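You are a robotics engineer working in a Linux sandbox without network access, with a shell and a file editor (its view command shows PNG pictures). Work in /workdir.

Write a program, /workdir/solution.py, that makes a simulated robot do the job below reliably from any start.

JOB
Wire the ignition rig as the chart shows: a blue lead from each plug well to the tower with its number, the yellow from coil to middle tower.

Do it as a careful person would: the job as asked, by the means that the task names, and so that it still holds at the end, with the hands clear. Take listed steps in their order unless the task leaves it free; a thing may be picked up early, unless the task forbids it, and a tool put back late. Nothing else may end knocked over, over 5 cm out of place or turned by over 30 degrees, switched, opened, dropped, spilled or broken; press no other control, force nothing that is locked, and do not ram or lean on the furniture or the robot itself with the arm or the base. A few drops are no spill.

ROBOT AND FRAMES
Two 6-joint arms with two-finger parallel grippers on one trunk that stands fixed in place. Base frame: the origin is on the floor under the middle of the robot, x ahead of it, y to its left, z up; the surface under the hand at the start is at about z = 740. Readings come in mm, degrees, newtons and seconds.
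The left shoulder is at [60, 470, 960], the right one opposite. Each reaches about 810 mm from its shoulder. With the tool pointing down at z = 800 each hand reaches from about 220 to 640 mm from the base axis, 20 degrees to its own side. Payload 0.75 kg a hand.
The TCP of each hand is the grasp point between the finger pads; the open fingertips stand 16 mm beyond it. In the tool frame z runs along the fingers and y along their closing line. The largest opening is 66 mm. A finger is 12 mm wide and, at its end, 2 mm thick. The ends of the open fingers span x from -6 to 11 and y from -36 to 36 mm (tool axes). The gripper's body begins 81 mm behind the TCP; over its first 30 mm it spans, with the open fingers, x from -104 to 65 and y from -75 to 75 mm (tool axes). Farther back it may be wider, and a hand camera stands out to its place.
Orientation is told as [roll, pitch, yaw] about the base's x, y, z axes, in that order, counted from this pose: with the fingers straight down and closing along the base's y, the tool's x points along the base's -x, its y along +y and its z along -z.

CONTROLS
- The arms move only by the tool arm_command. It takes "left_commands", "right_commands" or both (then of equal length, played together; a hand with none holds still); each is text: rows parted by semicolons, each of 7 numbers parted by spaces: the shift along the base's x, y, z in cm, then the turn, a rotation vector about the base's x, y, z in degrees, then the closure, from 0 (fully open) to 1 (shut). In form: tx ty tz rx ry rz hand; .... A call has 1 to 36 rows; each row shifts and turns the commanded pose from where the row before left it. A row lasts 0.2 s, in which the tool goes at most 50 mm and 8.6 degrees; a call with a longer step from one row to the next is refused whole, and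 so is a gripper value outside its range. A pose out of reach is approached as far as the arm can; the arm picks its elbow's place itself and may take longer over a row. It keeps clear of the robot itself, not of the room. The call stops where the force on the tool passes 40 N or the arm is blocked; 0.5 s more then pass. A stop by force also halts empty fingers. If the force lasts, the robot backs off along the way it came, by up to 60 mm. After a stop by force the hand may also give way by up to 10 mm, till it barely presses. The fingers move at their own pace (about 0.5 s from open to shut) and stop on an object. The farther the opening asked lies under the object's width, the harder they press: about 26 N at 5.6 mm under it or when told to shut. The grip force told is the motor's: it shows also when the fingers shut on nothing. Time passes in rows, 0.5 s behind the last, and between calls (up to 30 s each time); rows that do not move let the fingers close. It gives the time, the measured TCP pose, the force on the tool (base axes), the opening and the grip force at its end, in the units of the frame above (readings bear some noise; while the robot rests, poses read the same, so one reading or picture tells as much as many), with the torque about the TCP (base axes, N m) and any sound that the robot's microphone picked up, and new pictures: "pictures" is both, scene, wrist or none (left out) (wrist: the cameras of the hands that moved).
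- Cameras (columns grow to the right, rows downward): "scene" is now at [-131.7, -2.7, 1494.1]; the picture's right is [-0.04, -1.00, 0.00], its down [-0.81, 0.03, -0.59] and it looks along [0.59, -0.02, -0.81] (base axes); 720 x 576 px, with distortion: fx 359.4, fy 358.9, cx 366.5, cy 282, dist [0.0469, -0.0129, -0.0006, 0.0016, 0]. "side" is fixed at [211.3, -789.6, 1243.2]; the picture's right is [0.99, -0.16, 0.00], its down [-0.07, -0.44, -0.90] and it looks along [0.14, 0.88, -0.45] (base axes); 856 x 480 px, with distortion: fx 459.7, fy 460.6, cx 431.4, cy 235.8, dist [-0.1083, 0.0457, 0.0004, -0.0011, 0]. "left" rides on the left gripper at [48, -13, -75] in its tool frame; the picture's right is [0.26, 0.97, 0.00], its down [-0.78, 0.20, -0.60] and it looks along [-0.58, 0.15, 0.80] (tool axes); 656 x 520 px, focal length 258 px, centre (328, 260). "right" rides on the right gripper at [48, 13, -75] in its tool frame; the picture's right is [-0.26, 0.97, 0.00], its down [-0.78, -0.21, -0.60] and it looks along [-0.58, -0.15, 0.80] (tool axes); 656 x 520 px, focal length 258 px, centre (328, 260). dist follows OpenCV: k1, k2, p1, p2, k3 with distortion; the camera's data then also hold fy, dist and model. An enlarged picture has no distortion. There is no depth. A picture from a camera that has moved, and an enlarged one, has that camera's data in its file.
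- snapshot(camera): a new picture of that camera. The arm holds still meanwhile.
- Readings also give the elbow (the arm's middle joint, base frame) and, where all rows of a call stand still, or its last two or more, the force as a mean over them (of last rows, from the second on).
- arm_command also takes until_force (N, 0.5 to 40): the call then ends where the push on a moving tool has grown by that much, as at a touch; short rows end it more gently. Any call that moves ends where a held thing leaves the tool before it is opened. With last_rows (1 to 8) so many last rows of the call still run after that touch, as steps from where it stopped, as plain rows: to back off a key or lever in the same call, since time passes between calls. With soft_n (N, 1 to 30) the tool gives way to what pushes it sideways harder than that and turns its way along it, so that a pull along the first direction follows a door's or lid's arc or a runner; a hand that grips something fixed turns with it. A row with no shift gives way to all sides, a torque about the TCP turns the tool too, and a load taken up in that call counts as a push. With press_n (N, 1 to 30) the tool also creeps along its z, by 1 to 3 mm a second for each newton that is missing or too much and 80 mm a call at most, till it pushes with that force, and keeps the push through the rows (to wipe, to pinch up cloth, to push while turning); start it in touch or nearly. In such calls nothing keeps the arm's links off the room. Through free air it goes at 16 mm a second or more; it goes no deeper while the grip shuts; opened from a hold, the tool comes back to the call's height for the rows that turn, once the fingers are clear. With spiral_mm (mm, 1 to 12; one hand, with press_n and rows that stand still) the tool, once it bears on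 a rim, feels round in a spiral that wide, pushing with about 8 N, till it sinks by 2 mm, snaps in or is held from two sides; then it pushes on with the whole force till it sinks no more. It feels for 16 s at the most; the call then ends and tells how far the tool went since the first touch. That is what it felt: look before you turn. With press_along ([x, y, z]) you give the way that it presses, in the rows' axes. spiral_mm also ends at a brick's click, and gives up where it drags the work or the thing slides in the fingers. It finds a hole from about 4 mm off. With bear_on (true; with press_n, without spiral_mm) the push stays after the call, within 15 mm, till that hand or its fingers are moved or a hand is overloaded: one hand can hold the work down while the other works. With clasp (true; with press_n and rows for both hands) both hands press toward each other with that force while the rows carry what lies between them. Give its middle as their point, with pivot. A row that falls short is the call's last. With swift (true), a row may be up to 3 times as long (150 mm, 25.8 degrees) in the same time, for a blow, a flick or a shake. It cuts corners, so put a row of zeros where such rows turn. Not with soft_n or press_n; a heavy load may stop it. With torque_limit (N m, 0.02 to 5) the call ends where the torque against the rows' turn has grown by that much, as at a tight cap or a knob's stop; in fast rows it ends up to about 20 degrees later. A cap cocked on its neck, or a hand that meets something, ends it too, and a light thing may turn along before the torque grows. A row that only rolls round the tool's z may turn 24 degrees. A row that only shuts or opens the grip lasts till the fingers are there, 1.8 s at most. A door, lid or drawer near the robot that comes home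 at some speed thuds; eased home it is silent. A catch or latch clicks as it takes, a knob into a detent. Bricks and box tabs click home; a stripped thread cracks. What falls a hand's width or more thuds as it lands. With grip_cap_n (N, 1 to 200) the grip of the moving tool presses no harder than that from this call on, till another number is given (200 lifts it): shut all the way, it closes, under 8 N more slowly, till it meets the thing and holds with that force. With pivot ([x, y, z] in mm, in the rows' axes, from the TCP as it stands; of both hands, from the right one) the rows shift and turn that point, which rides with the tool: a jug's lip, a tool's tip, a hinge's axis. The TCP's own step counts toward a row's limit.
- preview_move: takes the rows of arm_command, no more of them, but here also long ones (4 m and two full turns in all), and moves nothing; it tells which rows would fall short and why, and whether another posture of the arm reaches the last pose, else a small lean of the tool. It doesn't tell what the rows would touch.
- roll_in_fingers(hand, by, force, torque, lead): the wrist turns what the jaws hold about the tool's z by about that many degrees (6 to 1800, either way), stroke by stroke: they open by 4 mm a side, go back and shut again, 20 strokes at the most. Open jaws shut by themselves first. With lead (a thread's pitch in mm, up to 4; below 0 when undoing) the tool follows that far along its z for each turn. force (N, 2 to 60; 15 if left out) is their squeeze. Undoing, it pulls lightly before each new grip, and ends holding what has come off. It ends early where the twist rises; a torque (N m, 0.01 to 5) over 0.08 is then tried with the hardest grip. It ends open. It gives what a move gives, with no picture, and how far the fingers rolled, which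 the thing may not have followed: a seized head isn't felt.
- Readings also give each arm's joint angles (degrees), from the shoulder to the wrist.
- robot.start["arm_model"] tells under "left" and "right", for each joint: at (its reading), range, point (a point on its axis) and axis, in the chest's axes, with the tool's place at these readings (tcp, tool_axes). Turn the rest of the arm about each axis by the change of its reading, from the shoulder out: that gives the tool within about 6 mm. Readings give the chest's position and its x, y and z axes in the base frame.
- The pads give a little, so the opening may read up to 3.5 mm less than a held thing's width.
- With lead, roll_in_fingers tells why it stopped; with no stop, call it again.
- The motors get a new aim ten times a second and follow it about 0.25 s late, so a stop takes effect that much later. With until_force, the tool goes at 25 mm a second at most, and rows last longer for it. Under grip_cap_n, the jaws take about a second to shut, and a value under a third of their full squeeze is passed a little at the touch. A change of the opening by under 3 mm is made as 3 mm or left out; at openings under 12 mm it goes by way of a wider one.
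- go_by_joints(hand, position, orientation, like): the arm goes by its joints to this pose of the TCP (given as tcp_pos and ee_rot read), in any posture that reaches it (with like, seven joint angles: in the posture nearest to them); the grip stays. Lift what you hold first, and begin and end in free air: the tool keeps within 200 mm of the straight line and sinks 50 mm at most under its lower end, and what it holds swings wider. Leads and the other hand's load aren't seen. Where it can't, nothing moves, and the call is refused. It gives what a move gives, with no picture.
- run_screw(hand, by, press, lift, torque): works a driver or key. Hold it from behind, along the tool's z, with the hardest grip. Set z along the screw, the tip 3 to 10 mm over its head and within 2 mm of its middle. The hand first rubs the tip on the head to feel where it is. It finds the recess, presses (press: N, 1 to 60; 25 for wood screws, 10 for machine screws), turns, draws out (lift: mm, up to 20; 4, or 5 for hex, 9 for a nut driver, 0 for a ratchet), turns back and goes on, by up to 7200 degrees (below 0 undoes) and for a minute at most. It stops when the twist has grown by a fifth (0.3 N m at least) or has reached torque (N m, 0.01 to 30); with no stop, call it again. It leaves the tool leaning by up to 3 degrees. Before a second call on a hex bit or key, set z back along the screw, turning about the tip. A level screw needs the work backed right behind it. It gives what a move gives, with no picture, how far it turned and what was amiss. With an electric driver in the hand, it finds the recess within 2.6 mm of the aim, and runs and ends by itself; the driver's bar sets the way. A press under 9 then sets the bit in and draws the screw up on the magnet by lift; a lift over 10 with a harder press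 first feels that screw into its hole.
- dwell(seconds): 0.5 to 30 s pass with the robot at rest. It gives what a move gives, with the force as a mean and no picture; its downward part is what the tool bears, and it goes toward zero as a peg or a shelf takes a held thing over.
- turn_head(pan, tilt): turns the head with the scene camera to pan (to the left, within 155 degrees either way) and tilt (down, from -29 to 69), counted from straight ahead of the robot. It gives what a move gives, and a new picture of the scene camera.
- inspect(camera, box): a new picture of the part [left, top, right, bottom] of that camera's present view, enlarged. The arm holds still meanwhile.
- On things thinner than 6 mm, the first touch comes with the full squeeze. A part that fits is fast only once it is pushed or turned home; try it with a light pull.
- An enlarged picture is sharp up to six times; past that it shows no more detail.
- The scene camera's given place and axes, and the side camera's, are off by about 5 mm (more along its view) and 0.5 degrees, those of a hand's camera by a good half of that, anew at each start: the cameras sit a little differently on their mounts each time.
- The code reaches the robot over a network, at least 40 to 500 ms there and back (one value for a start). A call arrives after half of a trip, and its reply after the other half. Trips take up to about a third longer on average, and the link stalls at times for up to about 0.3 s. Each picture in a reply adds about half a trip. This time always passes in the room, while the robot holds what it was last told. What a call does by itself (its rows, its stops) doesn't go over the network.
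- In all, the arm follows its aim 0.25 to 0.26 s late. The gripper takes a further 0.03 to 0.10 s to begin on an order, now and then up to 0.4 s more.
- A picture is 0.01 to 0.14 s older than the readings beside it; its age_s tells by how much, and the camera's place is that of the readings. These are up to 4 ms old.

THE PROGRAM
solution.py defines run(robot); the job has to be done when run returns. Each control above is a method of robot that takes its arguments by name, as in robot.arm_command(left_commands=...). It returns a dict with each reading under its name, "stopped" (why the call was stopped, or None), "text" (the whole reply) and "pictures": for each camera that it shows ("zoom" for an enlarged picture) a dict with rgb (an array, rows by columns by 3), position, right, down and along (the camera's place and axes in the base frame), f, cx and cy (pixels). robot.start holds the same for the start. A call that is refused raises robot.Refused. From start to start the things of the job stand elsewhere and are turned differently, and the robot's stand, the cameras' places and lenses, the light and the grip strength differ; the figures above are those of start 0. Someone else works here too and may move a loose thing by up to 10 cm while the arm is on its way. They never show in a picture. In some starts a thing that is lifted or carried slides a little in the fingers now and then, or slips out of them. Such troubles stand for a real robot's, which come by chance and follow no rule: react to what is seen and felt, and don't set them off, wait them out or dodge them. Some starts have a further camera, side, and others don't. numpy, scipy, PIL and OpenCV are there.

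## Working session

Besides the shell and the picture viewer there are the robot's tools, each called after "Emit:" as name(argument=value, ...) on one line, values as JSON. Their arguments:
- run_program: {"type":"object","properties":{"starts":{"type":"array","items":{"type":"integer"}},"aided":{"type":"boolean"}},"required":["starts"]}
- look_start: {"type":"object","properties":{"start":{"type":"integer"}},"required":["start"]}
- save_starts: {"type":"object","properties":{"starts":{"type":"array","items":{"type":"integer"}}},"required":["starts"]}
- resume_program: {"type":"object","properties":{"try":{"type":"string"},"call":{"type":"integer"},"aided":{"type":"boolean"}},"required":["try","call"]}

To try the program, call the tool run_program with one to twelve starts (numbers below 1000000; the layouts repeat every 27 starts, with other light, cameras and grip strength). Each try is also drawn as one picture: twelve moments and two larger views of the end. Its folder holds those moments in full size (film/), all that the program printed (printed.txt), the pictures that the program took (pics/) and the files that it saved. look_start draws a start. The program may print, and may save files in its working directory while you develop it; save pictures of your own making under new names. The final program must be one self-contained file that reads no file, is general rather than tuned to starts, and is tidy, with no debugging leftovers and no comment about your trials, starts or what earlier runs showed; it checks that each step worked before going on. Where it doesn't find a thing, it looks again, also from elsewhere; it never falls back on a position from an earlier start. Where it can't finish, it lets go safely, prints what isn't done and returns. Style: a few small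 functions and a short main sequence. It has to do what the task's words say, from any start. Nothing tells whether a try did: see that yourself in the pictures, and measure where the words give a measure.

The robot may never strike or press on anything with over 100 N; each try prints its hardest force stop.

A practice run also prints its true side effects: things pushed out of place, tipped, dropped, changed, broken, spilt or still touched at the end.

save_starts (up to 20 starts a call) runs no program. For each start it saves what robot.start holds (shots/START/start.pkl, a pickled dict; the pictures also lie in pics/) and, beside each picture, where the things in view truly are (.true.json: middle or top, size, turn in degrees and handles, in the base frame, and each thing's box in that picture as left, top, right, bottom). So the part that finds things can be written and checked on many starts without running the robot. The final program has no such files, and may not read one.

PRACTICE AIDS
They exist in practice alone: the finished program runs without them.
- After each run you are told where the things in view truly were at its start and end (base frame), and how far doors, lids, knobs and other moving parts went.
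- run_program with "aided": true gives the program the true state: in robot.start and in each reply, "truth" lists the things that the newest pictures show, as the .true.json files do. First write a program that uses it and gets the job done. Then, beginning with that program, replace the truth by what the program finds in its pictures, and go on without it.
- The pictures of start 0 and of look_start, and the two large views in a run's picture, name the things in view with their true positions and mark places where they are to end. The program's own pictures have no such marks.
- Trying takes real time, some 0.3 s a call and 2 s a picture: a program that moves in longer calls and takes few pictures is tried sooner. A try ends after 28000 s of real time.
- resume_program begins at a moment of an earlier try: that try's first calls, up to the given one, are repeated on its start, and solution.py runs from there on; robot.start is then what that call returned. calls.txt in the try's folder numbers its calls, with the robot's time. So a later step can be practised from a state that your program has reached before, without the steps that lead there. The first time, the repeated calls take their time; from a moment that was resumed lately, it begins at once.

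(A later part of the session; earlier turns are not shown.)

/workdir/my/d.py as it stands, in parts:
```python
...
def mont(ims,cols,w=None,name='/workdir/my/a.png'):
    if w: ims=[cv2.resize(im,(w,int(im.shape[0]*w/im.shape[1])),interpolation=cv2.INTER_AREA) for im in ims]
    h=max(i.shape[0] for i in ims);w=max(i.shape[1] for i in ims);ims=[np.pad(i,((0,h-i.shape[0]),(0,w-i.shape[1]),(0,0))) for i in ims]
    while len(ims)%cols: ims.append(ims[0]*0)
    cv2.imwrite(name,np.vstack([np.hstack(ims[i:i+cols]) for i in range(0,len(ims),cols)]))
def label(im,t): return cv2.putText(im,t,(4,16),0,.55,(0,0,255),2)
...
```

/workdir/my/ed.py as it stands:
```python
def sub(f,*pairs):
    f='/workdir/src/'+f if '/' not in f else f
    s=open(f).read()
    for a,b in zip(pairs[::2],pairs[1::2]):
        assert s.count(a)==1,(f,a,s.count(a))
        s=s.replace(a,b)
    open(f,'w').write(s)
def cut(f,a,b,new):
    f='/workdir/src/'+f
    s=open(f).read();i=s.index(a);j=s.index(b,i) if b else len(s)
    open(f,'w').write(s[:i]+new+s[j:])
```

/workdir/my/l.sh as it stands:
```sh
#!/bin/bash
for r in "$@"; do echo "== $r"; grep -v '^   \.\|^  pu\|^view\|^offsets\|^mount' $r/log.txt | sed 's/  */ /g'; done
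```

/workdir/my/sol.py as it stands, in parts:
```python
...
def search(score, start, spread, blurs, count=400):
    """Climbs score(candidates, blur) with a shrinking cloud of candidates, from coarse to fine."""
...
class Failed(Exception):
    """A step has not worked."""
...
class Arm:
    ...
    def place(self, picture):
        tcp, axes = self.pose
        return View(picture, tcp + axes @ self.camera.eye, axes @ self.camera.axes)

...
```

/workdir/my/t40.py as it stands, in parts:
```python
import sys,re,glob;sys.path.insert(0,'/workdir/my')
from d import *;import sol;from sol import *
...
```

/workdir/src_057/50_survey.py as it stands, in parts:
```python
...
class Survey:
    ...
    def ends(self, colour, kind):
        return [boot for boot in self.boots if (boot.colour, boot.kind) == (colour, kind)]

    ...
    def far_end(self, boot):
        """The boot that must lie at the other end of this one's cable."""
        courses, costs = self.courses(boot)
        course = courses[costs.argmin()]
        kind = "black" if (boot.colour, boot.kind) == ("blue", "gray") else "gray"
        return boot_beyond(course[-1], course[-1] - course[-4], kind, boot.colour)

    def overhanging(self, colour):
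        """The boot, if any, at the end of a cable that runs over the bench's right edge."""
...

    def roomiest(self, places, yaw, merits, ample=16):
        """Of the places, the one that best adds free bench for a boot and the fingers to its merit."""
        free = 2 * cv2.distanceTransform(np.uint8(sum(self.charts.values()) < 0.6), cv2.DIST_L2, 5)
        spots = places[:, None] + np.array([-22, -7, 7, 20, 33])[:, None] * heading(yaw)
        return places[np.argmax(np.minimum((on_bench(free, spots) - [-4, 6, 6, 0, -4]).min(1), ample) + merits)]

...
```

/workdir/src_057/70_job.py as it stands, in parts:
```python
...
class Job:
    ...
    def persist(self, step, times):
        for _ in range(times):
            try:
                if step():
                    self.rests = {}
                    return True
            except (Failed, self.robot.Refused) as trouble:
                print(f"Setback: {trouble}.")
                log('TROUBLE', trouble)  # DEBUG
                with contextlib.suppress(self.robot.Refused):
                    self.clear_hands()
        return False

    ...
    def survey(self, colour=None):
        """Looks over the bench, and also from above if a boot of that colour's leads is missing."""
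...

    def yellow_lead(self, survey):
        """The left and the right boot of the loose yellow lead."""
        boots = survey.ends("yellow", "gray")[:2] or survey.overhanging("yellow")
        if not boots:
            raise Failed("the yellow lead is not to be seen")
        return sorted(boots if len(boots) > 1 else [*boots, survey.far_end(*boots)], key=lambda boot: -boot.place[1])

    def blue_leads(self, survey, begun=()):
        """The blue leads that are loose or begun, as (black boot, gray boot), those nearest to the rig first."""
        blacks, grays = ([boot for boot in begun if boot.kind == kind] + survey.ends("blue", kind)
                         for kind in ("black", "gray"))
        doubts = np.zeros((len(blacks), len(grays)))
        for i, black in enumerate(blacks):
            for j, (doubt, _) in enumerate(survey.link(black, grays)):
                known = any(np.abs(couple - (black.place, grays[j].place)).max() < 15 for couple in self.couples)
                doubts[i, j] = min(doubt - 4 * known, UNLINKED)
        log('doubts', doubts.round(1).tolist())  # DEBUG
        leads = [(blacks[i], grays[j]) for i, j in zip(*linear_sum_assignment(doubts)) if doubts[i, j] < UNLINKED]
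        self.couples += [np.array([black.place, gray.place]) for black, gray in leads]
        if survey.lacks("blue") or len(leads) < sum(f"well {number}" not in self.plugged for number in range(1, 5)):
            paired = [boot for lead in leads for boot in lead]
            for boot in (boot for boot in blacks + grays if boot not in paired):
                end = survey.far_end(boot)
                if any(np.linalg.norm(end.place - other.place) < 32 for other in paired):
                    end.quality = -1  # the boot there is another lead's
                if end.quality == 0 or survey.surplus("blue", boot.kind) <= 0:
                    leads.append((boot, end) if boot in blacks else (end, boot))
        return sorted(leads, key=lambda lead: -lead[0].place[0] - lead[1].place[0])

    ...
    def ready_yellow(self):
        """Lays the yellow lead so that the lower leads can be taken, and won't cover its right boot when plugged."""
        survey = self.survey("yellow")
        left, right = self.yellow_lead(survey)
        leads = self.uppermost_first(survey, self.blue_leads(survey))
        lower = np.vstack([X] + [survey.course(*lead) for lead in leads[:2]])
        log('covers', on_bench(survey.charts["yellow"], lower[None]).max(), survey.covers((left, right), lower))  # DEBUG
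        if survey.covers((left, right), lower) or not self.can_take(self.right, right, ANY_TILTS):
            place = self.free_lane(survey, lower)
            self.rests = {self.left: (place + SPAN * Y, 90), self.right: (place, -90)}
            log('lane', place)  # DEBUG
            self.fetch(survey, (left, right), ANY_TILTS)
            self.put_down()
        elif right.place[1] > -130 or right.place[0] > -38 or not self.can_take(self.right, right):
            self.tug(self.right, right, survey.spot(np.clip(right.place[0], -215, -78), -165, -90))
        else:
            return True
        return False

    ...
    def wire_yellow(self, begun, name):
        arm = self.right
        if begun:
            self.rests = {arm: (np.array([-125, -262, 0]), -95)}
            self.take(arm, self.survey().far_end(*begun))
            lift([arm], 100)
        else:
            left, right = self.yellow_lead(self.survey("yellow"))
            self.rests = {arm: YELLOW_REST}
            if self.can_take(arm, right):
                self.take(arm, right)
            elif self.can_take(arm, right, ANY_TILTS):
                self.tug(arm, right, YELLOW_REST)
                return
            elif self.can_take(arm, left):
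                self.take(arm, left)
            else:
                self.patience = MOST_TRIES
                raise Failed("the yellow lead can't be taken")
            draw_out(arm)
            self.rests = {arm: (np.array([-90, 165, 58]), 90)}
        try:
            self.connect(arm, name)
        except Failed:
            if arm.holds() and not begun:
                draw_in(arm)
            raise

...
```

```bash
cd /workdir && cat > /tmp/p.py <<'EOF'
import sys; sys.path.insert(0,'/workdir/my')
from ed import *
cut('70_job.py','    def yellow_lead(self, survey):','    def blue_leads(','')
sub('70_job.py',
'left, right = self.yellow_lead(survey)','left, right = survey.yellow_lead()',
'self.yellow_lead(self.survey("yellow"))','self.survey("yellow").yellow_lead()',
'except (Failed, self.robot.Refused) as trouble:','except (Failed, self.robot.Refused, np.linalg.LinAlgError, cv2.error) as trouble:')
sub('50_survey.py',
'''    def roomiest(''',
'''    def yellow_lead(self):
        """The left and the right boot of the loose yellow lead."""
        boots = self.ends("yellow", "gray")[:2] or self.overhanging("yellow")
        if not boots:
            raise Failed("the yellow lead is not to be seen")
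        return sorted(boots if len(boots) > 1 else [*boots, self.far_end(*boots)], key=lambda boot: -boot.place[1])

    def roomiest(''')
EOF
python3 /tmp/p.py && my/final.sh && my/build.sh my/dbg.py && cp -r src src_058
```

```text
lines 1464 max 120 trailing []
unused []
unused attrs set()
undefined set()
longest [(20, 'push_home'), (21, 'find_boots'), (21, 'outline'), (22, 'glide'), (27, 'wire_yellow')]
1183:                print(f"Setback: {trouble}.")
1464:    print("Not plugged: " + ", ".join(missing) if missing else "All five leads are plugged in.")
```

Emit:
run_program(starts=[8100,8102,8103,8104,8105,8106,8108,8109,8110,8111,8112,8114])

```text
start 8100: the program ran to its end; ended at 851 s after 687 calls; force stops 0; side effects: none; picture: runs/058_start8100/film.png
truly, at the start (base frame, mm): ignition lead middle [224.0, -18.0, 745.0]; plug boot middle [223.0, 237.0, 749.0], turned -176.0 degrees; tower boot middle [225.0, -268.0, 748.0], turned 0.0 degrees; ignition lead middle [284.0, 75.0, 745.0]; plug boot middle [302.0, 330.0, 749.0], turned 180.0 degrees; tower boot middle [266.0, -174.0, 748.0], turned -5.0 degrees; ignition lead middle [296.0, -64.0, 745.0]; plug boot middle [316.0, 191.0, 749.0], turned 179.0 degrees; tower boot middle [277.0, -313.0, 748.0], turned -5.0 degrees; ignition lead middle [443.0, 66.0, 745.0]; plug boot middle [421.0, 320.0, 749.0], turned -173.0 degrees; tower boot middle [457.0, -183.0, 748.0], turned 158.0 degrees; coil lead middle [389.0, -48.0, 745.0]; tower boot middle [334.0, 112.0, 748.0], turned -159.0 degrees; tower boot middle [425.0, -213.0, 748.0], turned 9.0 degrees; flange nut middle [385.0, 380.0, 746.0], turned -90.0 degrees
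truly, at the end (base frame, mm): ignition lead middle [358.0, -35.0, 808.0]; plug boot middle [486.0, 80.0, 802.0], turned 92.0 degrees; tower boot middle [480.0, -151.0, 844.0], turned 152.0 degrees; ignition lead middle [379.0, 59.0, 802.0]; plug boot middle [486.0, 220.0, 802.0], turned 90.0 degrees; tower boot middle [480.0, -99.0, 844.0], turned 94.0 degrees; ignition lead middle [353.0, -69.0, 773.0]; plug boot middle [486.0, 10.0, 802.0], turned 78.0 degrees; tower boot middle [480.0, -151.0, 792.0], turned 107.0 degrees; ignition lead middle [362.0, 26.0, 776.0]; plug boot middle [486.0, 150.0, 802.0], turned -89.0 degrees; tower boot middle [480.0, -99.0, 792.0], turned 92.0 degrees; coil lead middle [390.0, -184.0, 804.0]; tower boot middle [480.0, -245.0, 802.0], turned 90.0 degrees; tower boot middle [480.0, -125.0, 818.0], turned 93.0 degrees; flange nut middle [385.0, 430.0, 746.0], turned -90.0 degrees
Setback: a boot sits badly in the fingers.
All five leads are plugged in.

start 8102: the program ran to its end; ended at 790 s after 606 calls; force stops 0; side effects: none; picture: runs/058_start8102/film.png
truly, at the start (base frame, mm): ignition lead middle [233.0, -62.0, 745.0]; plug boot middle [227.0, 193.0, 749.0], turned -175.0 degrees; tower boot middle [239.0, -311.0, 748.0], turned 1.0 degrees; ignition lead middle [285.0, -57.0, 745.0]; plug boot middle [294.0, 198.0, 749.0], turned -178.0 degrees; tower boot middle [276.0, -306.0, 748.0], turned -3.0 degrees; ignition lead middle [335.0, -54.0, 745.0]; plug boot middle [340.0, 201.0, 749.0], turned -178.0 degrees; tower boot middle [329.0, -303.0, 748.0], turned -2.0 degrees; ignition lead middle [373.0, -13.0, 745.0]; plug boot middle [378.0, 242.0, 749.0], turned -177.0 degrees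; tower boot middle [368.0, -262.0, 748.0], turned -2.0 degrees; coil lead middle [414.0, -13.0, 745.0]; tower boot middle [410.0, 156.0, 748.0], turned 2.0 degrees; tower boot middle [419.0, -183.0, 748.0], turned -178.0 degrees; flange nut middle [385.0, 330.0, 746.0], turned -90.0 degrees
truly, at the end (base frame, mm): ignition lead middle [358.0, -85.0, 807.0]; plug boot middle [486.0, 30.0, 802.0], turned -90.0 degrees; tower boot middle [480.0, -201.0, 844.0], turned -93.0 degrees; ignition lead middle [379.0, 9.0, 802.0]; plug boot middle [486.0, 170.0, 802.0], turned 88.0 degrees; tower boot middle [480.0, -149.0, 844.0], turned -168.0 degrees; ignition lead middle [352.0, -120.0, 775.0]; plug boot middle [486.0, -40.0, 802.0], turned -89.0 degrees; tower boot middle [480.0, -201.0, 792.0], turned 27.0 degrees; ignition lead middle [362.0, -23.0, 775.0]; plug boot middle [486.0, 100.0, 802.0], turned 87.0 degrees; tower boot middle [480.0, -149.0, 792.0], turned 118.0 degrees; coil lead middle [390.0, -235.0, 801.0]; tower boot middle [480.0, -295.0, 801.0], turned 84.0 degrees; tower boot middle [480.0, -175.0, 818.0], turned -133.0 degrees; large tappet middle [260.0, 435.0, 754.0], turned -90.0 degrees
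All five leads are plugged in.

start 8103: the program ran to its end; ended at 698 s after 600 calls; force stops 0; side effects: none; picture: runs/058_start8103/film.png
truly, at the start (base frame, mm): ignition lead middle [234.0, -16.0, 745.0]; plug boot middle [232.0, 239.0, 749.0], turned -176.0 degrees; tower boot middle [236.0, -265.0, 748.0], turned 0.0 degrees; ignition lead middle [290.0, 10.0, 745.0]; plug boot middle [288.0, 265.0, 749.0], turned -176.0 degrees; tower boot middle [291.0, -239.0, 748.0], turned 0.0 degrees; ignition lead middle [336.0, -2.0, 745.0]; plug boot middle [337.0, 253.0, 749.0], turned -176.0 degrees; tower boot middle [335.0, -251.0, 748.0], turned -1.0 degrees; ignition lead middle [386.0, -31.0, 745.0]; plug boot middle [387.0, 224.0, 749.0], turned -177.0 degrees; tower boot middle [384.0, -280.0, 748.0], turned -1.0 degrees; coil lead middle [460.0, -93.0, 745.0]; tower boot middle [454.0, 76.0, 748.0], turned 2.0 degrees; tower boot middle [466.0, -263.0, 748.0], turned -178.0 degrees; flange nut middle [385.0, 380.0, 746.0], turned -90.0 degrees
truly, at the end (base frame, mm): ignition lead middle [358.0, -35.0, 808.0]; plug boot middle [486.0, 80.0, 802.0], turned -90.0 degrees; tower boot middle [480.0, -151.0, 844.0], turned -92.0 degrees; ignition lead middle [378.0, 59.0, 802.0]; plug boot middle [486.0, 220.0, 802.0], turned -71.0 degrees; tower boot middle [480.0, -98.0, 844.0], turned 102.0 degrees; ignition lead middle [352.0, -69.0, 774.0]; plug boot middle [486.0, 10.0, 802.0], turned 84.0 degrees; tower boot middle [480.0, -151.0, 792.0], turned 91.0 degrees; ignition lead middle [362.0, 27.0, 776.0]; plug boot middle [486.0, 150.0, 802.0], turned 90.0 degrees; tower boot middle [480.0, -99.0, 792.0],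 turned 97.0 degrees; coil lead middle [390.0, -185.0, 803.0]; tower boot middle [480.0, -245.0, 802.0], turned 92.0 degrees; tower boot middle [480.0, -125.0, 818.0], turned -99.0 degrees; flange nut middle [385.0, 430.0, 746.0], turned -90.0 degrees
All five leads are plugged in.

start 8104: the program ran to its end; ended at 798 s after 544 calls; force stops 0; side effects: none; picture: runs/058_start8104/film.png
truly, at the start (base frame, mm): ignition lead middle [267.0, 70.0, 745.0]; plug boot middle [297.0, 323.0, 749.0], turned -12.0 degrees; tower boot middle [246.0, -179.0, 749.0], turned 175.0 degrees; ignition lead middle [281.0, -47.0, 747.0]; plug boot middle [279.0, 208.0, 756.0], turned 175.0 degrees; tower boot middle [287.0, -296.0, 749.0], turned 0.0 degrees; ignition lead middle [323.0, -56.0, 745.0]; plug boot middle [322.0, 199.0, 749.0], turned -176.0 degrees; tower boot middle [324.0, -306.0, 748.0], turned 0.0 degrees; ignition lead middle [385.0, 27.0, 745.0]; plug boot middle [408.0, 281.0, 749.0], turned 179.0 degrees; tower boot middle [362.0, -222.0, 748.0], turned -6.0 degrees; coil lead middle [440.0, 20.0, 745.0]; tower boot middle [438.0, 190.0, 748.0], turned 1.0 degrees; tower boot middle [442.0, -149.0, 748.0], turned -179.0 degrees
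truly, at the end (base frame, mm): ignition lead middle [358.0, -35.0, 809.0]; plug boot middle [486.0, 80.0, 802.0], turned 92.0 degrees; tower boot middle [480.0, -151.0, 844.0], turned -94.0 degrees; ignition lead middle [379.0, 60.0, 803.0]; plug boot middle [486.0, 220.0, 802.0], turned 91.0 degrees; tower boot middle [480.0, -98.0, 844.0], turned 89.0 degrees; ignition lead middle [352.0, -69.0, 775.0]; plug boot middle [486.0, 10.0, 802.0], turned 71.0 degrees; tower boot middle [480.0, -151.0, 792.0], turned -75.0 degrees; ignition lead middle [362.0, 27.0, 776.0]; plug boot middle [486.0, 150.0, 802.0], turned 89.0 degrees; tower boot middle [480.0, -99.0, 792.0], turned -101.0 degrees; coil lead middle [390.0, -184.0, 803.0]; tower boot middle [480.0, -245.0, 802.0], turned 90.0 degrees; tower boot middle [480.0, -125.0, 818.0], turned 137.0 degrees; flange nut middle [385.0, 430.0, 746.0], turned -90.0 degrees
All five leads are plugged in.

start 8105: the program ran to its end; ended at 907 s after 669 calls; force stops 0; side effects: none; picture: runs/058_start8105/film.png
truly, at the start (base frame, mm): ignition lead middle [227.0, -3.0, 745.0]; plug boot middle [227.0, 252.0, 749.0], turned -176.0 degrees; tower boot middle [227.0, -253.0, 748.0], turned -1.0 degrees; ignition lead middle [290.0, 11.0, 745.0]; plug boot middle [297.0, 266.0, 749.0], turned -178.0 degrees; tower boot middle [283.0, -238.0, 748.0], turned -2.0 degrees; ignition lead middle [336.0, -20.0, 745.0]; plug boot middle [336.0, 235.0, 749.0], turned -175.0 degrees; tower boot middle [336.0, -270.0, 748.0], turned 178.0 degrees; ignition lead middle [427.0, 35.0, 745.0]; plug boot middle [463.0, 284.0, 749.0], turned -178.0 degrees; tower boot middle [351.0, -202.0, 748.0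], turned -18.0 degrees; coil lead middle [440.0, 35.0, 751.0]; tower boot middle [374.0, 190.0, 749.0], turned 26.0 degrees; tower boot middle [481.0, -129.0, 748.0], turned -168.0 degrees; flange nut middle [385.0, 380.0, 746.0], turned -90.0 degrees
truly, at the end (base frame, mm): ignition lead middle [358.0, -36.0, 807.0]; plug boot middle [486.0, 80.0, 802.0], turned -87.0 degrees; tower boot middle [480.0, -151.0, 844.0], turned -93.0 degrees; ignition lead middle [379.0, 60.0, 801.0]; plug boot middle [486.0, 220.0, 802.0], turned -83.0 degrees; tower boot middle [480.0, -98.0, 844.0], turned -102.0 degrees; ignition lead middle [352.0, -68.0, 774.0]; plug boot middle [486.0, 10.0, 802.0], turned 11.0 degrees; tower boot middle [480.0, -151.0, 792.0], turned -99.0 degrees; ignition lead middle [362.0, 27.0, 776.0]; plug boot middle [486.0, 150.0, 802.0], turned 89.0 degrees; tower boot middle [480.0, -99.0, 792.0], turned 92.0 degrees; coil lead middle [389.0, -185.0, 809.0]; tower boot middle [480.0, -245.0, 802.0], turned -91.0 degrees; tower boot middle [480.0, -125.0, 818.0], turned -88.0 degrees; flange nut middle [385.0, 430.0, 746.0], turned -90.0 degrees
All five leads are plugged in.

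start 8106: the program ran to its end; ended at 790 s after 577 calls; force stops 0; side effects: none; picture: runs/058_start8106/film.png
truly, at the start (base frame, mm): ignition lead middle [251.0, -33.0, 745.0]; plug boot middle [250.0, 222.0, 749.0], turned -176.0 degrees; tower boot middle [251.0, -283.0, 748.0], turned -1.0 degrees; ignition lead middle [298.0, 6.0, 745.0]; plug boot middle [297.0, 261.0, 749.0], turned -176.0 degrees; tower boot middle [299.0, -244.0, 748.0], turned 0.0 degrees; ignition lead middle [342.0, -36.0, 745.0]; plug boot middle [342.0, 219.0, 749.0], turned -176.0 degrees; tower boot middle [343.0, -285.0, 748.0], turned -1.0 degrees; ignition lead middle [412.0, 0.0, 747.0]; plug boot middle [474.0, 247.0, 749.0], turned 162.0 degrees; tower boot middle [384.0, -247.0, 748.0], turned -2.0 degrees; coil lead middle [408.0, 70.0, 745.0]; tower boot middle [363.0, 232.0, 748.0], turned 12.0 degrees; tower boot middle [476.0, -85.0, 748.0], turned -153.0 degrees; flange nut middle [385.0, 380.0, 746.0], turned -90.0 degrees
truly, at the end (base frame, mm): ignition lead middle [358.0, -35.0, 810.0]; plug boot middle [486.0, 80.0, 802.0], turned -94.0 degrees; tower boot middle [480.0, -151.0, 844.0], turned -91.0 degrees; ignition lead middle [378.0, 60.0, 804.0]; plug boot middle [486.0, 220.0, 802.0], turned 84.0 degrees; tower boot middle [480.0, -99.0, 844.0], turned 109.0 degrees; ignition lead middle [352.0, -69.0, 776.0]; plug boot middle [486.0, 10.0, 802.0], turned -88.0 degrees; tower boot middle [480.0, -151.0, 792.0], turned 26.0 degrees; ignition lead middle [362.0, 25.0, 780.0]; plug boot middle [486.0, 150.0, 802.0], turned 90.0 degrees; tower boot middle [480.0, -99.0, 792.0], turned 90.0 degrees; coil lead middle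 [390.0, -185.0, 803.0]; tower boot middle [480.0, -245.0, 802.0], turned 91.0 degrees; tower boot middle [480.0, -125.0, 818.0], turned 178.0 degrees; flange nut middle [385.0, 430.0, 746.0], turned -90.0 degrees
All five leads are plugged in.

start 8108: the program ran to its end; ended at 818 s after 597 calls; force stops 0; side effects: none; picture: runs/058_start8108/film.png
truly, at the start (base frame, mm): ignition lead middle [241.0, -19.0, 745.0]; plug boot middle [252.0, 236.0, 749.0], turned -179.0 degrees; tower boot middle [231.0, -268.0, 748.0], turned -3.0 degrees; ignition lead middle [297.0, -64.0, 745.0]; plug boot middle [293.0, 191.0, 749.0], turned -175.0 degrees; tower boot middle [301.0, -314.0, 748.0], turned 0.0 degrees; ignition lead middle [430.0, -26.0, 745.0]; plug boot middle [444.0, 229.0, 749.0], turned -179.0 degrees; tower boot middle [417.0, -275.0, 748.0], turned 179.0 degrees; ignition lead middle [381.0, -1.0, 745.0]; plug boot middle [394.0, 254.0, 749.0], turned -179.0 degrees; tower boot middle [370.0, -250.0, 748.0], turned -3.0 degrees; coil lead middle [439.0, -48.0, 748.0]; tower boot middle [405.0, 118.0, 749.0], turned 12.0 degrees; tower boot middle [452.0, -216.0, 748.0], turned -178.0 degrees
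truly, at the end (base frame, mm): ignition lead middle [358.0, -35.0, 808.0]; plug boot middle [486.0, 80.0, 802.0], turned -91.0 degrees; tower boot middle [480.0, -151.0, 844.0], turned -93.0 degrees; ignition lead middle [378.0, 59.0, 802.0]; plug boot middle [486.0, 220.0, 802.0], turned 80.0 degrees; tower boot middle [480.0, -98.0, 844.0], turned 92.0 degrees; ignition lead middle [362.0, 28.0, 776.0]; plug boot middle [486.0, 150.0, 802.0], turned 89.0 degrees; tower boot middle [480.0, -99.0, 792.0], turned -99.0 degrees; ignition lead middle [352.0, -68.0, 774.0]; plug boot middle [486.0, 10.0, 802.0], turned 72.0 degrees; tower boot middle [480.0, -151.0, 792.0], turned -94.0 degrees; coil lead middle [390.0, -185.0, 803.0]; tower boot middle [480.0, -245.0, 802.0], turned 90.0 degrees; tower boot middle [480.0, -125.0, 818.0], turned 111.0 degrees; flange nut middle [385.0, 430.0, 746.0], turned -90.0 degrees
All five leads are plugged in.

start 8109: the program ran to its end; ended at 845 s after 604 calls; force stops 0; side effects: none; picture: runs/058_start8109/film.png
truly, at the start (base frame, mm): ignition lead middle [236.0, 19.0, 745.0]; plug boot middle [246.0, 274.0, 749.0], turned -178.0 degrees; tower boot middle [227.0, -230.0, 748.0], turned -3.0 degrees; ignition lead middle [291.0, 11.0, 745.0]; plug boot middle [293.0, 266.0, 749.0], turned -177.0 degrees; tower boot middle [288.0, -239.0, 748.0], turned -1.0 degrees; ignition lead middle [332.0, -7.0, 745.0]; plug boot middle [339.0, 247.0, 749.0], turned -178.0 degrees; tower boot middle [325.0, -257.0, 748.0], turned -2.0 degrees; ignition lead middle [381.0, -12.0, 745.0]; plug boot middle [384.0, 243.0, 749.0], turned -177.0 degrees; tower boot middle [378.0, -261.0, 748.0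], turned -1.0 degrees; coil lead middle [450.0, -106.0, 745.0]; tower boot middle [439.0, 64.0, 748.0], turned 4.0 degrees; tower boot middle [461.0, -275.0, 748.0], turned -176.0 degrees; flange nut middle [385.0, 380.0, 746.0], turned -90.0 degrees
truly, at the end (base frame, mm): ignition lead middle [358.0, -35.0, 808.0]; plug boot middle [486.0, 80.0, 802.0], turned -92.0 degrees; tower boot middle [480.0, -151.0, 844.0], turned -92.0 degrees; ignition lead middle [378.0, 59.0, 802.0]; plug boot middle [486.0, 220.0, 802.0], turned 84.0 degrees; tower boot middle [480.0, -99.0, 844.0], turned -106.0 degrees; ignition lead middle [352.0, -69.0, 775.0]; plug boot middle [486.0, 10.0, 802.0], turned 86.0 degrees; tower boot middle [480.0, -151.0, 792.0], turned 79.0 degrees; ignition lead middle [362.0, 27.0, 776.0]; plug boot middle [486.0, 150.0, 802.0], turned 54.0 degrees; tower boot middle [480.0, -99.0, 792.0], turned -109.0 degrees; coil lead middle [390.0, -185.0, 804.0]; tower boot middle [480.0, -245.0, 802.0], turned 93.0 degrees; tower boot middle [480.0, -125.0, 818.0], turned 179.0 degrees; flange nut middle [385.0, 430.0, 746.0], turned -90.0 degrees
All five leads are plugged in.

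start 8110: the program ran to its end; ended at 847 s after 669 calls; force stops 0; side effects: none; picture: runs/058_start8110/film.png
truly, at the start (base frame, mm): ignition lead middle [254.0, 1.0, 745.0]; plug boot middle [253.0, 256.0, 749.0], turned -176.0 degrees; tower boot middle [255.0, -249.0, 748.0], turned 0.0 degrees; ignition lead middle [291.0, 7.0, 745.0]; plug boot middle [291.0, 262.0, 749.0], turned -176.0 degrees; tower boot middle [291.0, -242.0, 748.0], turned -1.0 degrees; ignition lead middle [328.0, 3.0, 745.0]; plug boot middle [326.0, 259.0, 749.0], turned -176.0 degrees; tower boot middle [330.0, -246.0, 748.0], turned 0.0 degrees; ignition lead middle [388.0, 57.0, 745.0]; plug boot middle [411.0, 311.0, 749.0], turned 179.0 degrees; tower boot middle [366.0, -192.0, 748.0], turned -6.0 degrees; coil lead middle [458.0, -91.0, 745.0]; tower boot middle [467.0, 78.0, 748.0], turned -3.0 degrees; tower boot middle [449.0, -260.0, 748.0], turned 177.0 degrees; flange nut middle [385.0, 380.0, 746.0], turned -90.0 degrees
truly, at the end (base frame, mm): ignition lead middle [358.0, -36.0, 807.0]; plug boot middle [486.0, 80.0, 802.0], turned -89.0 degrees; tower boot middle [480.0, -151.0, 844.0], turned -93.0 degrees; ignition lead middle [378.0, 59.0, 802.0]; plug boot middle [486.0, 220.0, 802.0], turned -89.0 degrees; tower boot middle [480.0, -99.0, 844.0], turned -123.0 degrees; ignition lead middle [352.0, -72.0, 774.0]; plug boot middle [486.0, 10.0, 802.0], turned 85.0 degrees; tower boot middle [480.0, -151.0, 792.0], turned -126.0 degrees; ignition lead middle [363.0, 23.0, 777.0]; plug boot middle [486.0, 150.0, 802.0], turned 66.0 degrees; tower boot middle [480.0, -99.0, 791.0], turned -96.0 degrees; coil lead middle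 [390.0, -184.0, 802.0]; tower boot middle [480.0, -245.0, 802.0], turned 90.0 degrees; tower boot middle [480.0, -125.0, 818.0], turned 93.0 degrees; flange nut middle [385.0, 430.0, 746.0], turned -90.0 degrees
Setback: a boot sits badly in the fingers.
Setback: a hand was stopped on its way.
Setback: a boot sits badly in the fingers.
All five leads are plugged in.

start 8111: the program ran to its end; ended at 774 s after 558 calls; force stops 0; side effects: none; picture: runs/058_start8111/film.png
truly, at the start (base frame, mm): ignition lead middle [260.0, 69.0, 745.0]; plug boot middle [250.0, 324.0, 749.0], turned -174.0 degrees; tower boot middle [268.0, -180.0, 748.0], turned 1.0 degrees; ignition lead middle [290.0, -34.0, 745.0]; plug boot middle [296.0, 221.0, 749.0], turned -178.0 degrees; tower boot middle [284.0, -283.0, 748.0], turned -2.0 degrees; ignition lead middle [331.0, -23.0, 745.0]; plug boot middle [331.0, 232.0, 749.0], turned -176.0 degrees; tower boot middle [331.0, -273.0, 748.0], turned -1.0 degrees; ignition lead middle [378.0, 8.0, 745.0]; plug boot middle [373.0, 263.0, 749.0], turned -175.0 degrees; tower boot middle [383.0, -242.0, 748.0], turned 1.0 degrees; coil lead middle [436.0, 67.0, 745.0]; tower boot middle [440.0, 236.0, 748.0], turned -1.0 degrees; tower boot middle [432.0, -103.0, 748.0], turned 179.0 degrees; flange nut middle [385.0, 380.0, 746.0], turned -90.0 degrees
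truly, at the end (base frame, mm): ignition lead middle [358.0, -35.0, 808.0]; plug boot middle [486.0, 80.0, 802.0], turned -92.0 degrees; tower boot middle [480.0, -151.0, 844.0], turned -103.0 degrees; ignition lead middle [378.0, 59.0, 802.0]; plug boot middle [486.0, 220.0, 802.0], turned 88.0 degrees; tower boot middle [480.0, -99.0, 844.0], turned 100.0 degrees; ignition lead middle [352.0, -69.0, 775.0]; plug boot middle [486.0, 10.0, 802.0], turned 69.0 degrees; tower boot middle [480.0, -151.0, 792.0], turned 60.0 degrees; ignition lead middle [362.0, 27.0, 775.0]; plug boot middle [486.0, 150.0, 802.0], turned -84.0 degrees; tower boot middle [480.0, -99.0, 792.0], turned -102.0 degrees; coil lead middle [390.0, -185.0, 803.0]; tower boot middle [480.0, -245.0, 802.0], turned 90.0 degrees; tower boot middle [480.0, -125.0, 818.0], turned 91.0 degrees; flange nut middle [385.0, 430.0, 746.0], turned -90.0 degrees
All five leads are plugged in.

start 8112: the program ran to its end; ended at 773 s after 683 calls; force stops 0; side effects: none; picture: runs/058_start8112/film.png
truly, at the start (base frame, mm): ignition lead middle [229.0, -7.0, 745.0]; plug boot middle [230.0, 248.0, 749.0], turned -177.0 degrees; tower boot middle [227.0, -256.0, 748.0], turned -1.0 degrees; ignition lead middle [280.0, -1.0, 745.0]; plug boot middle [274.0, 254.0, 749.0], turned -175.0 degrees; tower boot middle [287.0, -251.0, 748.0], turned 1.0 degrees; ignition lead middle [322.0, -44.0, 745.0]; plug boot middle [314.0, 211.0, 749.0], turned -174.0 degrees; tower boot middle [331.0, -294.0, 748.0], turned 1.0 degrees; ignition lead middle [424.0, -20.0, 745.0]; plug boot middle [422.0, 235.0, 749.0], turned -176.0 degrees; tower boot middle [426.0, -270.0, 748.0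], turned 0.0 degrees; coil lead middle [455.0, -20.0, 745.0]; tower boot middle [458.0, 149.0, 748.0], turned -1.0 degrees; tower boot middle [453.0, -190.0, 748.0], turned 179.0 degrees; flange nut middle [385.0, 380.0, 746.0], turned -90.0 degrees
truly, at the end (base frame, mm): ignition lead middle [358.0, -36.0, 808.0]; plug boot middle [486.0, 80.0, 802.0], turned -90.0 degrees; tower boot middle [480.0, -151.0, 844.0], turned -92.0 degrees; ignition lead middle [378.0, 59.0, 802.0]; plug boot middle [486.0, 220.0, 802.0], turned -74.0 degrees; tower boot middle [480.0, -99.0, 844.0], turned 101.0 degrees; ignition lead middle [352.0, -68.0, 774.0]; plug boot middle [486.0, 10.0, 802.0], turned 45.0 degrees; tower boot middle [480.0, -151.0, 792.0], turned -104.0 degrees; ignition lead middle [362.0, 27.0, 775.0]; plug boot middle [486.0, 150.0, 802.0], turned 89.0 degrees; tower boot middle [480.0, -99.0, 792.0], turned -94.0 degrees; coil lead middle [390.0, -184.0, 804.0]; tower boot middle [480.0, -245.0, 802.0], turned 93.0 degrees; tower boot middle [480.0, -125.0, 818.0], turned -94.0 degrees; flange nut middle [385.0, 430.0, 746.0], turned -90.0 degrees
All five leads are plugged in.

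start 8114: the program ran to its end; ended at 794 s after 647 calls; force stops 0; side effects: none; picture: runs/058_start8114/film.png
truly, at the start (base frame, mm): ignition lead middle [227.0, -53.0, 745.0]; plug boot middle [227.0, 202.0, 749.0], turned -176.0 degrees; tower boot middle [227.0, -302.0, 748.0], turned -1.0 degrees; ignition lead middle [286.0, 28.0, 745.0]; plug boot middle [290.0, 283.0, 749.0], turned -177.0 degrees; tower boot middle [282.0, -221.0, 748.0], turned -1.0 degrees; ignition lead middle [358.0, -85.0, 747.0]; plug boot middle [307.0, 165.0, 749.0], turned 7.0 degrees; tower boot middle [431.0, -323.0, 748.0], turned -158.0 degrees; ignition lead middle [380.0, 35.0, 745.0]; plug boot middle [393.0, 289.0, 749.0], turned -178.0 degrees; tower boot middle [343.0, -211.0, 748.0], turned -9.0 degrees; coil lead middle [432.0, 21.0, 745.0]; tower boot middle [442.0, 191.0, 748.0], turned -3.0 degrees; tower boot middle [427.0, -148.0, 748.0], turned 179.0 degrees; flange nut middle [385.0, 380.0, 746.0], turned -90.0 degrees
truly, at the end (base frame, mm): ignition lead middle [358.0, -36.0, 809.0]; plug boot middle [486.0, 80.0, 802.0], turned -91.0 degrees; tower boot middle [480.0, -151.0, 844.0], turned -92.0 degrees; ignition lead middle [378.0, 59.0, 803.0]; plug boot middle [486.0, 220.0, 802.0], turned -83.0 degrees; tower boot middle [480.0, -98.0, 844.0], turned -133.0 degrees; ignition lead middle [361.0, 27.0, 774.0]; plug boot middle [486.0, 150.0, 802.0], turned -90.0 degrees; tower boot middle [480.0, -99.0, 792.0], turned -92.0 degrees; ignition lead middle [352.0, -69.0, 775.0]; plug boot middle [486.0, 10.0, 802.0], turned 70.0 degrees; tower boot middle [480.0, -151.0, 792.0], turned 118.0 degrees; coil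 lead middle [390.0, -185.0, 803.0]; tower boot middle [480.0, -245.0, 802.0], turned 91.0 degrees; tower boot middle [480.0, -125.0, 818.0], turned -94.0 degrees; flange nut middle [385.0, 430.0, 746.0], turned -90.0 degrees
All five leads are plugged in.
```

```bash
cd /workdir && grep -n -B9 -A12 'EVENT' runs/058_start8110/log.txt | cut -c1-200 | head -60; my/l.sh runs/058_start8110 | grep -B2 -A2 TROUBLE | cut -c1-220; grep -h TROUBLE runs/05[278]_*/log.txt runs/04[67]_*/log.txt | sort | uniq -c
```

```text
351-   . 387.6 r [ -86.6 -154.5   39.2] lag [ 0.   1.5  0.1 -0.1 -0.2 -0.7] F [1.8 0.9 1.7] gap 27.40 
352-   . 388.3 r [ -86.  -154.4   31.4] lag [ 0.2  1.4  0.1 -0.6 -0.2 -0.1] F [ 0.8 -0.   1.8] gap 27.40 
353-   . 389.1 r [ -85.9 -154.9   26.4] lag [-0.1  1.2 -0.6 -0.4  0.  -0.1] F [-3.1 -1.2  1.2] gap 27.40 
354-   . 389.9 r [ -85.1 -154.6   25.1] lag [-0.1  1.2 -0.6 -0.3  0.1 -0.1] F [-3.5 -0.9  2.1] gap 27.40 
355-short [0.4 0.1 0.3]
356-laden False True [ 25.   28.8 111.5  -4.8  41.4 115.2]
357-   . 390.9 r [ -84.9 -154.7   24.4] lag [-0.1  1.1 -0.6 -0.2  0.1 -0.1] F [-3.9 -1.4  2.2] gap 18.20 
358-   . 391.9 r [ -84.4 -154.9   24.4] lag [-0.1  1.1 -0.6 -0.   0.3 -0.2] F [-1.  -1.7  1.6] gap 10.40 
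359-held [ 3.  -0.5  8.9] 10.40
360:EVENT 394.1 {'stopped': 'stopped in row 5 (right hand): the held thing left the tool; the commanded pose is now the measured one'}
361-   . 394.1 r [ -81.3 -212.5   71.4] lag [0. 0. 0. 0. 0. 0.] F [1.3 0.1 0.2] gap 0.00 {'stopped': 'stopped in row 5 (right hand): the held thing left the tool; the commanded pose is now the measure
362-TROUBLE a hand was stopped on its way
363-   . 394.9 l [-167.1  547.6  257.1] lag [-0.1  0.7  0.5 -0.  -0.4 -0.3] F [ 0.2 -0.7  1.4] gap 27.50 
364-   . 396.3 l [-166.9  546.8  308.1] lag [-0.1 -0.1 -0.2 -0.   0.5 -0.1] F [ 0.4  0.3 -3.6] gap 27.50 
365-   . 397.1 l [-166.8  546.9  308.6] lag [-0.  -1.2 -0.3 -0.1  0.  -0.1] F [ 0.4 -0.6 -4.2] gap 27.50 
366-   . 398.1 l [-166.2  547.9  258.9] lag [-0.2  0.5  1.1 -0.1 -1.  -0.3] F [ 0.1 -0.6  2.1] gap 27.50 
367-   . 399.1 r [ -81.3 -212.5   71.4] lag [0. 0. 0. 0. 0. 0.] F [ 0.7 -0.4  0.2] gap 27.00 
368-   . 400.5 r [ -81.7 -203.1  111.7] lag [ 0.1 -1.4 -0.6  0.3  0.5 -0.2] F [-0.3  0.  -2.7] gap 27.00 
369-   . 401.7 r [ -80.4 -201.6  176. ] lag [ 0.  -1.3  0.2  0.  -0.2 -0.1] F [-0.  -0.2 -2.8] gap 27.00 
370-   . 404.7 r [-162.4 -295.4  264.4] lag [ 0.4 -1.6  1.5 -0.9 -1.4  0.2] F [3.9 0.8 1.2] gap 27.00 
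371-check 4
372-survey 27 2 yg(-74,177)93 bb(-240,371)89 bb(-203,377)88 bg(-237,-120)-89 bg(-201,-113)-89 yg(-84,-153)-93
held [ 3.4 -0.1 13.5] 10.30
sight 24 tower middle held [ 3.8 -0.7 13.1] tilt -9 dtip [ 0.1 -0.6 -13. ] 0.36 socket [ 0.1 0.9 -3.1] 0.19 gap 15.40
TROUBLE a boot sits badly in the fingers
check 4
survey 25 2 yg(-59,176)99 bb(-240,371)89 bb(-203,377)89 bg(-237,-119)-89 bg(-201,-113)-89 yg(-78,-155)-95
--
held [ 3. -0.5 8.9] 10.40
EVENT 394.1 {'stopped': 'stopped in row 5 (right hand): the held thing left the tool; the commanded pose is now the measured one'}
TROUBLE a hand was stopped on its way
check 4
survey 27 2 yg(-74,177)93 bb(-240,371)89 bb(-203,377)88 bg(-237,-120)-89 bg(-201,-113)-89 yg(-84,-153)-93
--
held [4.8 2.7 6.1] 10.20
sight 29 tower middle held [ 6.5 -0.7 6.8] tilt -10 dtip [ 0.1 -0.6 -17.5] 0.35 socket [-0.2 -2.5 -8.5] 0.37 gap 15.40
TROUBLE a boot sits badly in the fingers
check 4
survey 30 2 yg(-62,175)101 bb(-240,371)89 bb(-203,377)89 bg(-237,-119)-89 bg(-201,-113)-89 yg(-74,-154)-102
     41 TROUBLE a boot can't be taken
      9 TROUBLE a boot doesn't lie where it seemed to
      5 TROUBLE a boot lies out of reach
     43 TROUBLE a boot sits badly in the fingers
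      5 TROUBLE a hand was stopped on its way
      1 TROUBLE the fingers have missed a boot
      3 TROUBLE the fingers hold a boot by its top only
     27 TROUBLE the yellow lead is not to be seen
```

```bash
cd /workdir && ls runs/058_start8110/pics | head -20
```

```text
000_left.json
000_left.png
000_right.json
000_right.png
000_scene.json
000_scene.png
000_side.json
000_side.png
002_scene.json
002_scene.png
003_zoom.json
003_zoom.png
008_zoom.json
008_zoom.png
010_left.json
010_left.png
013_left.json
013_left.png
015_left.json
015_left.png
```

```bash
cd /workdir && for r in runs/05[278]_* runs/04[67]_*; do my/l.sh $r | grep -B1 'TROUBLE a boot sits' | grep '^sight' | sed "s|^|${r#runs/} |" | sed 's/socket.*gap/gap/'; done | cut -c1-150
```

```text
052_start2721 sight 24 tower 2 held [ 2.8 -0.4 8.6] tilt -5 dtip [ -2. -0.6 -16.4] 0.37 gap 15.50
052_start5406 sight 43 well 3 held [ 2.6 0.5 11. ] tilt -4 dtip [ -2.6 0.5 -18.9] 0.31 gap 17.20
052_start5408 sight 18 tower 2 held [ 1.1 -0.6 9.3] tilt -2 dtip [ -3.6 -0.6 -14.3] 0.38 gap 15.10
057_start5424 sight 25 tower 4 held [ 2.1 -0.5 9.2] tilt -4 dtip [ -2.7 -0.7 -14.3] 0.37 gap 15.40
057_start5424 sight 45 well 1 held [ 2.6 0.5 10.2] tilt -12 dtip [ -1.1 0.4 -25.2] 0.35 gap 17.30
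057_start5425 sight 41 tower 3 held [ 2.6 -0.4 12.8] tilt 6 dtip [ 0.1 -0.6 -4.2] 0.33 gap 15.30
057_start8101 sight 39 well 4 held [ 3.1 0.5 13.6] tilt -8 dtip [ -0.4 0.2 -15.9] 0.30 gap 17.20
058_start8100 sight 40 tower 3 held [ 2.7 -0.8 13.9] tilt 6 dtip [-0.2 -0.9 -3.5] 0.37 gap 15.20
058_start8110 sight 24 tower middle held [ 3.8 -0.7 13.1] tilt -9 dtip [ 0.1 -0.6 -13. ] 0.36 gap 15.40
058_start8110 sight 29 tower middle held [ 6.5 -0.7 6.8] tilt -10 dtip [ 0.1 -0.6 -17.5] 0.35 gap 15.40
046_start2703 sight 23 tower 4 held [ 1.5 -0.7 11.1] tilt 4 dtip [-4.4 -0.8 -8.3] 0.39 gap 15.30
046_start2703 sight 28 tower 4 held [ 2.9 -0.6 11. ] tilt -8 dtip [ -1.9 -0.7 -16.5] 0.36 gap 15.30
046_start2706 sight 17 tower 2 held [ 2.6 -0.5 5.4] tilt -2 dtip [ -2. -0.8 -16.9] 0.33 gap 15.10
046_start2721 sight 28 well 2 held [-3.8 -1.6 8.9] tilt 23 dtip [-6.6 -1.1 -4.1] 0.16 gap 17.20
046_start2721 sight 31 well 2 held [-3.5 0. 9.1] tilt 26 dtip [-7.2 -1.2 -2.7] 0.16 gap 17.50
046_start2721 sight 40 well 4 held [-12.3 0.3 13.9] tilt 33 dtip [-10.6 -2.9 7.5] 0.14 gap 17.80
046_start2721 sight 45 well 4 held [-9.4 -0.2 11.4] tilt 32 dtip [-9.8 -1.1 5.6] 0.12 gap 17.20
046_start2721 sight 48 well 4 held [10.8 -0.2 18.4] tilt 19 dtip [ 6.2 -0.7 0.7] 0.07 gap 17.20
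046_start2721 sight 51 well 4 held [-0.1 1.6 14.1] tilt 56 dtip [13. 2.2 22.1] 0.20 gap 17.20
046_start2721 sight 54 well 4 held [13.1 0.1 17.8] tilt 2 dtip [ 5.2 -1.5 -13.3] 0.11 gap 17.20
046_start2721 sight 57 well 4 held [-9.1 -0.4 9.6] tilt 35 dtip [-8.2 -0.9 6.6] 0.11 gap 17.20
046_start2721 sight 60 well 4 held [ 2.2 1.5 12.6] tilt 57 dtip [17.5 0.6 19.7] 0.23 gap 17.20
046_start2721 sight 63 well 4 held [-4.7 0.5 11.5] tilt 28 dtip [-6.8 -2.5 1.5] 0.14 gap 17.20
046_start2721 sight 66 well 4 held [14. -0.2 16.7] tilt 2 dtip [ 5.8 -1.8 -13.5] 0.10 gap 17.50
046_start2721 sight 69 well 4 held [ 9.8 1.6 13.8] tilt 42 dtip [13.7 1.8 12.8] 0.08 gap 17.20
046_start2721 sight 72 well 4 held [-13.1 0.5 14.1] tilt 32 dtip [-12.9 -2.8 7.9] 0.16 gap 17.20
046_start2721 sight 75 well 4 held [14.3 -0. 16.7] tilt 2 dtip [ 6. -1.5 -13.3] 0.10 gap 17.20
046_start2721 sight 78 well 4 held [-9.1 -0.2 11.8] tilt 32 dtip [-9.9 -2. 4.5] 0.12 gap 17.20
046_start2721 sight 81 well 4 held [14. -0.1 16.4] tilt 7 dtip [ 6.2 -1.5 -9.5] 0.09 gap 17.20
046_start2721 sight 84 well 4 held [-8.9 -0.2 11.4] tilt 33 dtip [-8.9 -1.1 5.2] 0.11 gap 17.20
046_start2721 sight 87 well 4 held [13.4 0.1 17.2] tilt 2 dtip [ 5.9 -1.5 -13.5] 0.10 gap 17.20
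046_start2721 sight 90 well 4 held [-13.1 2.2 22.6] tilt 44 dtip [-8.3 0.9 22.9] 0.19 gap 17.20
046_start2721 sight 93 well 4 held [12.2 0.2 18.5] tilt 2 dtip [ 4.9 -1.5 -11.6] 0.09 gap 17.20
046_start2721 sight 96 well 4 held [-4.7 1.1 12.7] tilt 33 dtip [-4.7 -0.5 5.9] 0.13 gap 17.20
046_start2721 sight 103 well 4 held [-0.2 1.9 16.3] tilt 56 dtip [13. 2.8 24. ] 0.20 gap 17.20
046_start2721 sight 106 well 4 held [-7.6 -0.6 9.1] tilt 33 dtip [-7.8 -2.2 4.1] 0.11 gap 17.20
046_start2721 sight 109 well 4 held [13.2 0.1 17.9] tilt 1 dtip [ 5.4 -1.5 -13.2] 0.10 gap 17.20
046_start2721 sight 112 well 4 held [12.6 0.2 17. ] tilt 1 dtip [ 5.8 -1.8 -11.8] 0.09 gap 17.20
046_start2723 sight 28 tower middle held [ 2.5 -0.7 10.2] tilt -8 dtip [ 0. -0.5 -13. ] 0.36 gap 15.30
046_start2725 sight 18 tower 2 held [ 4.1 -0.8 10.1] tilt -9 dtip [ -1.8 -0.9 -18.3] 0.39 gap 15.20
047_start5410 sight 24 tower middle held [ 4. -0.8 13.6] tilt -13 dtip [ 1.1 -0.6 -15.6] 0.37 gap 15.20
047_start5410 sight 27 tower middle held [ 3.2 -0.9 9. ] tilt 4 dtip [ -1.1 -0.6 -10.2] 0.37 gap 15.20
047_start5413 sight 29 tower middle held [ 3.5 -0.5 12.4] tilt -12 dtip [ 0.4 -0.5 -15. ] 0.38 gap 15.20
```

View /workdir/runs/058_start8110/pics/003_zoom.png

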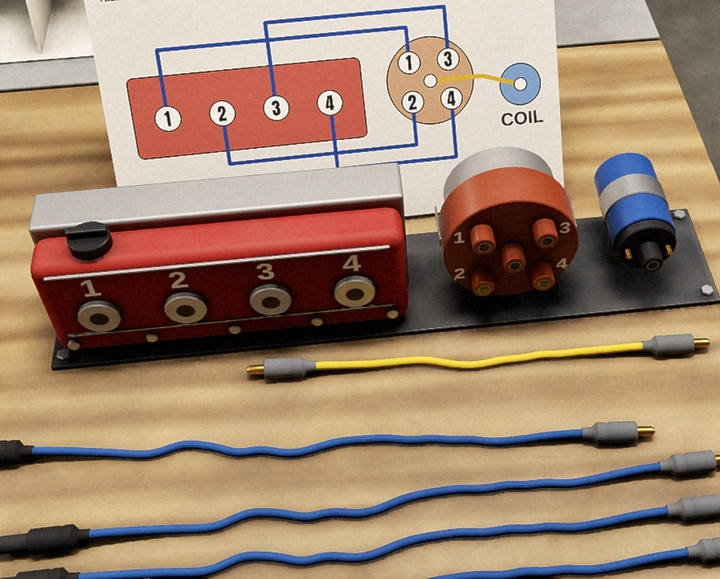

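```bash
cd /workdir && cat > my/t41.py <<'EOF'
import sys,glob,re;sys.path.insert(0,'/workdir/my')
from d import *
seen={}
for f in sorted(glob.glob('runs/0[45]*_start*/pics/003_zoom.png')):
    if f[5:8] in ('047','052','057','058'): seen[int(re.search(r'start(\d+)',f)[1])%27]=f
ims=[]
for k in sorted(seen):
    im=cv2.imread(seen[k]);ims.append(label(im[10:330,370:620].copy(),str(k)))
mont(ims,9,w=210)
EOF
python3 my/t41.py
```

```text
(no output)
```

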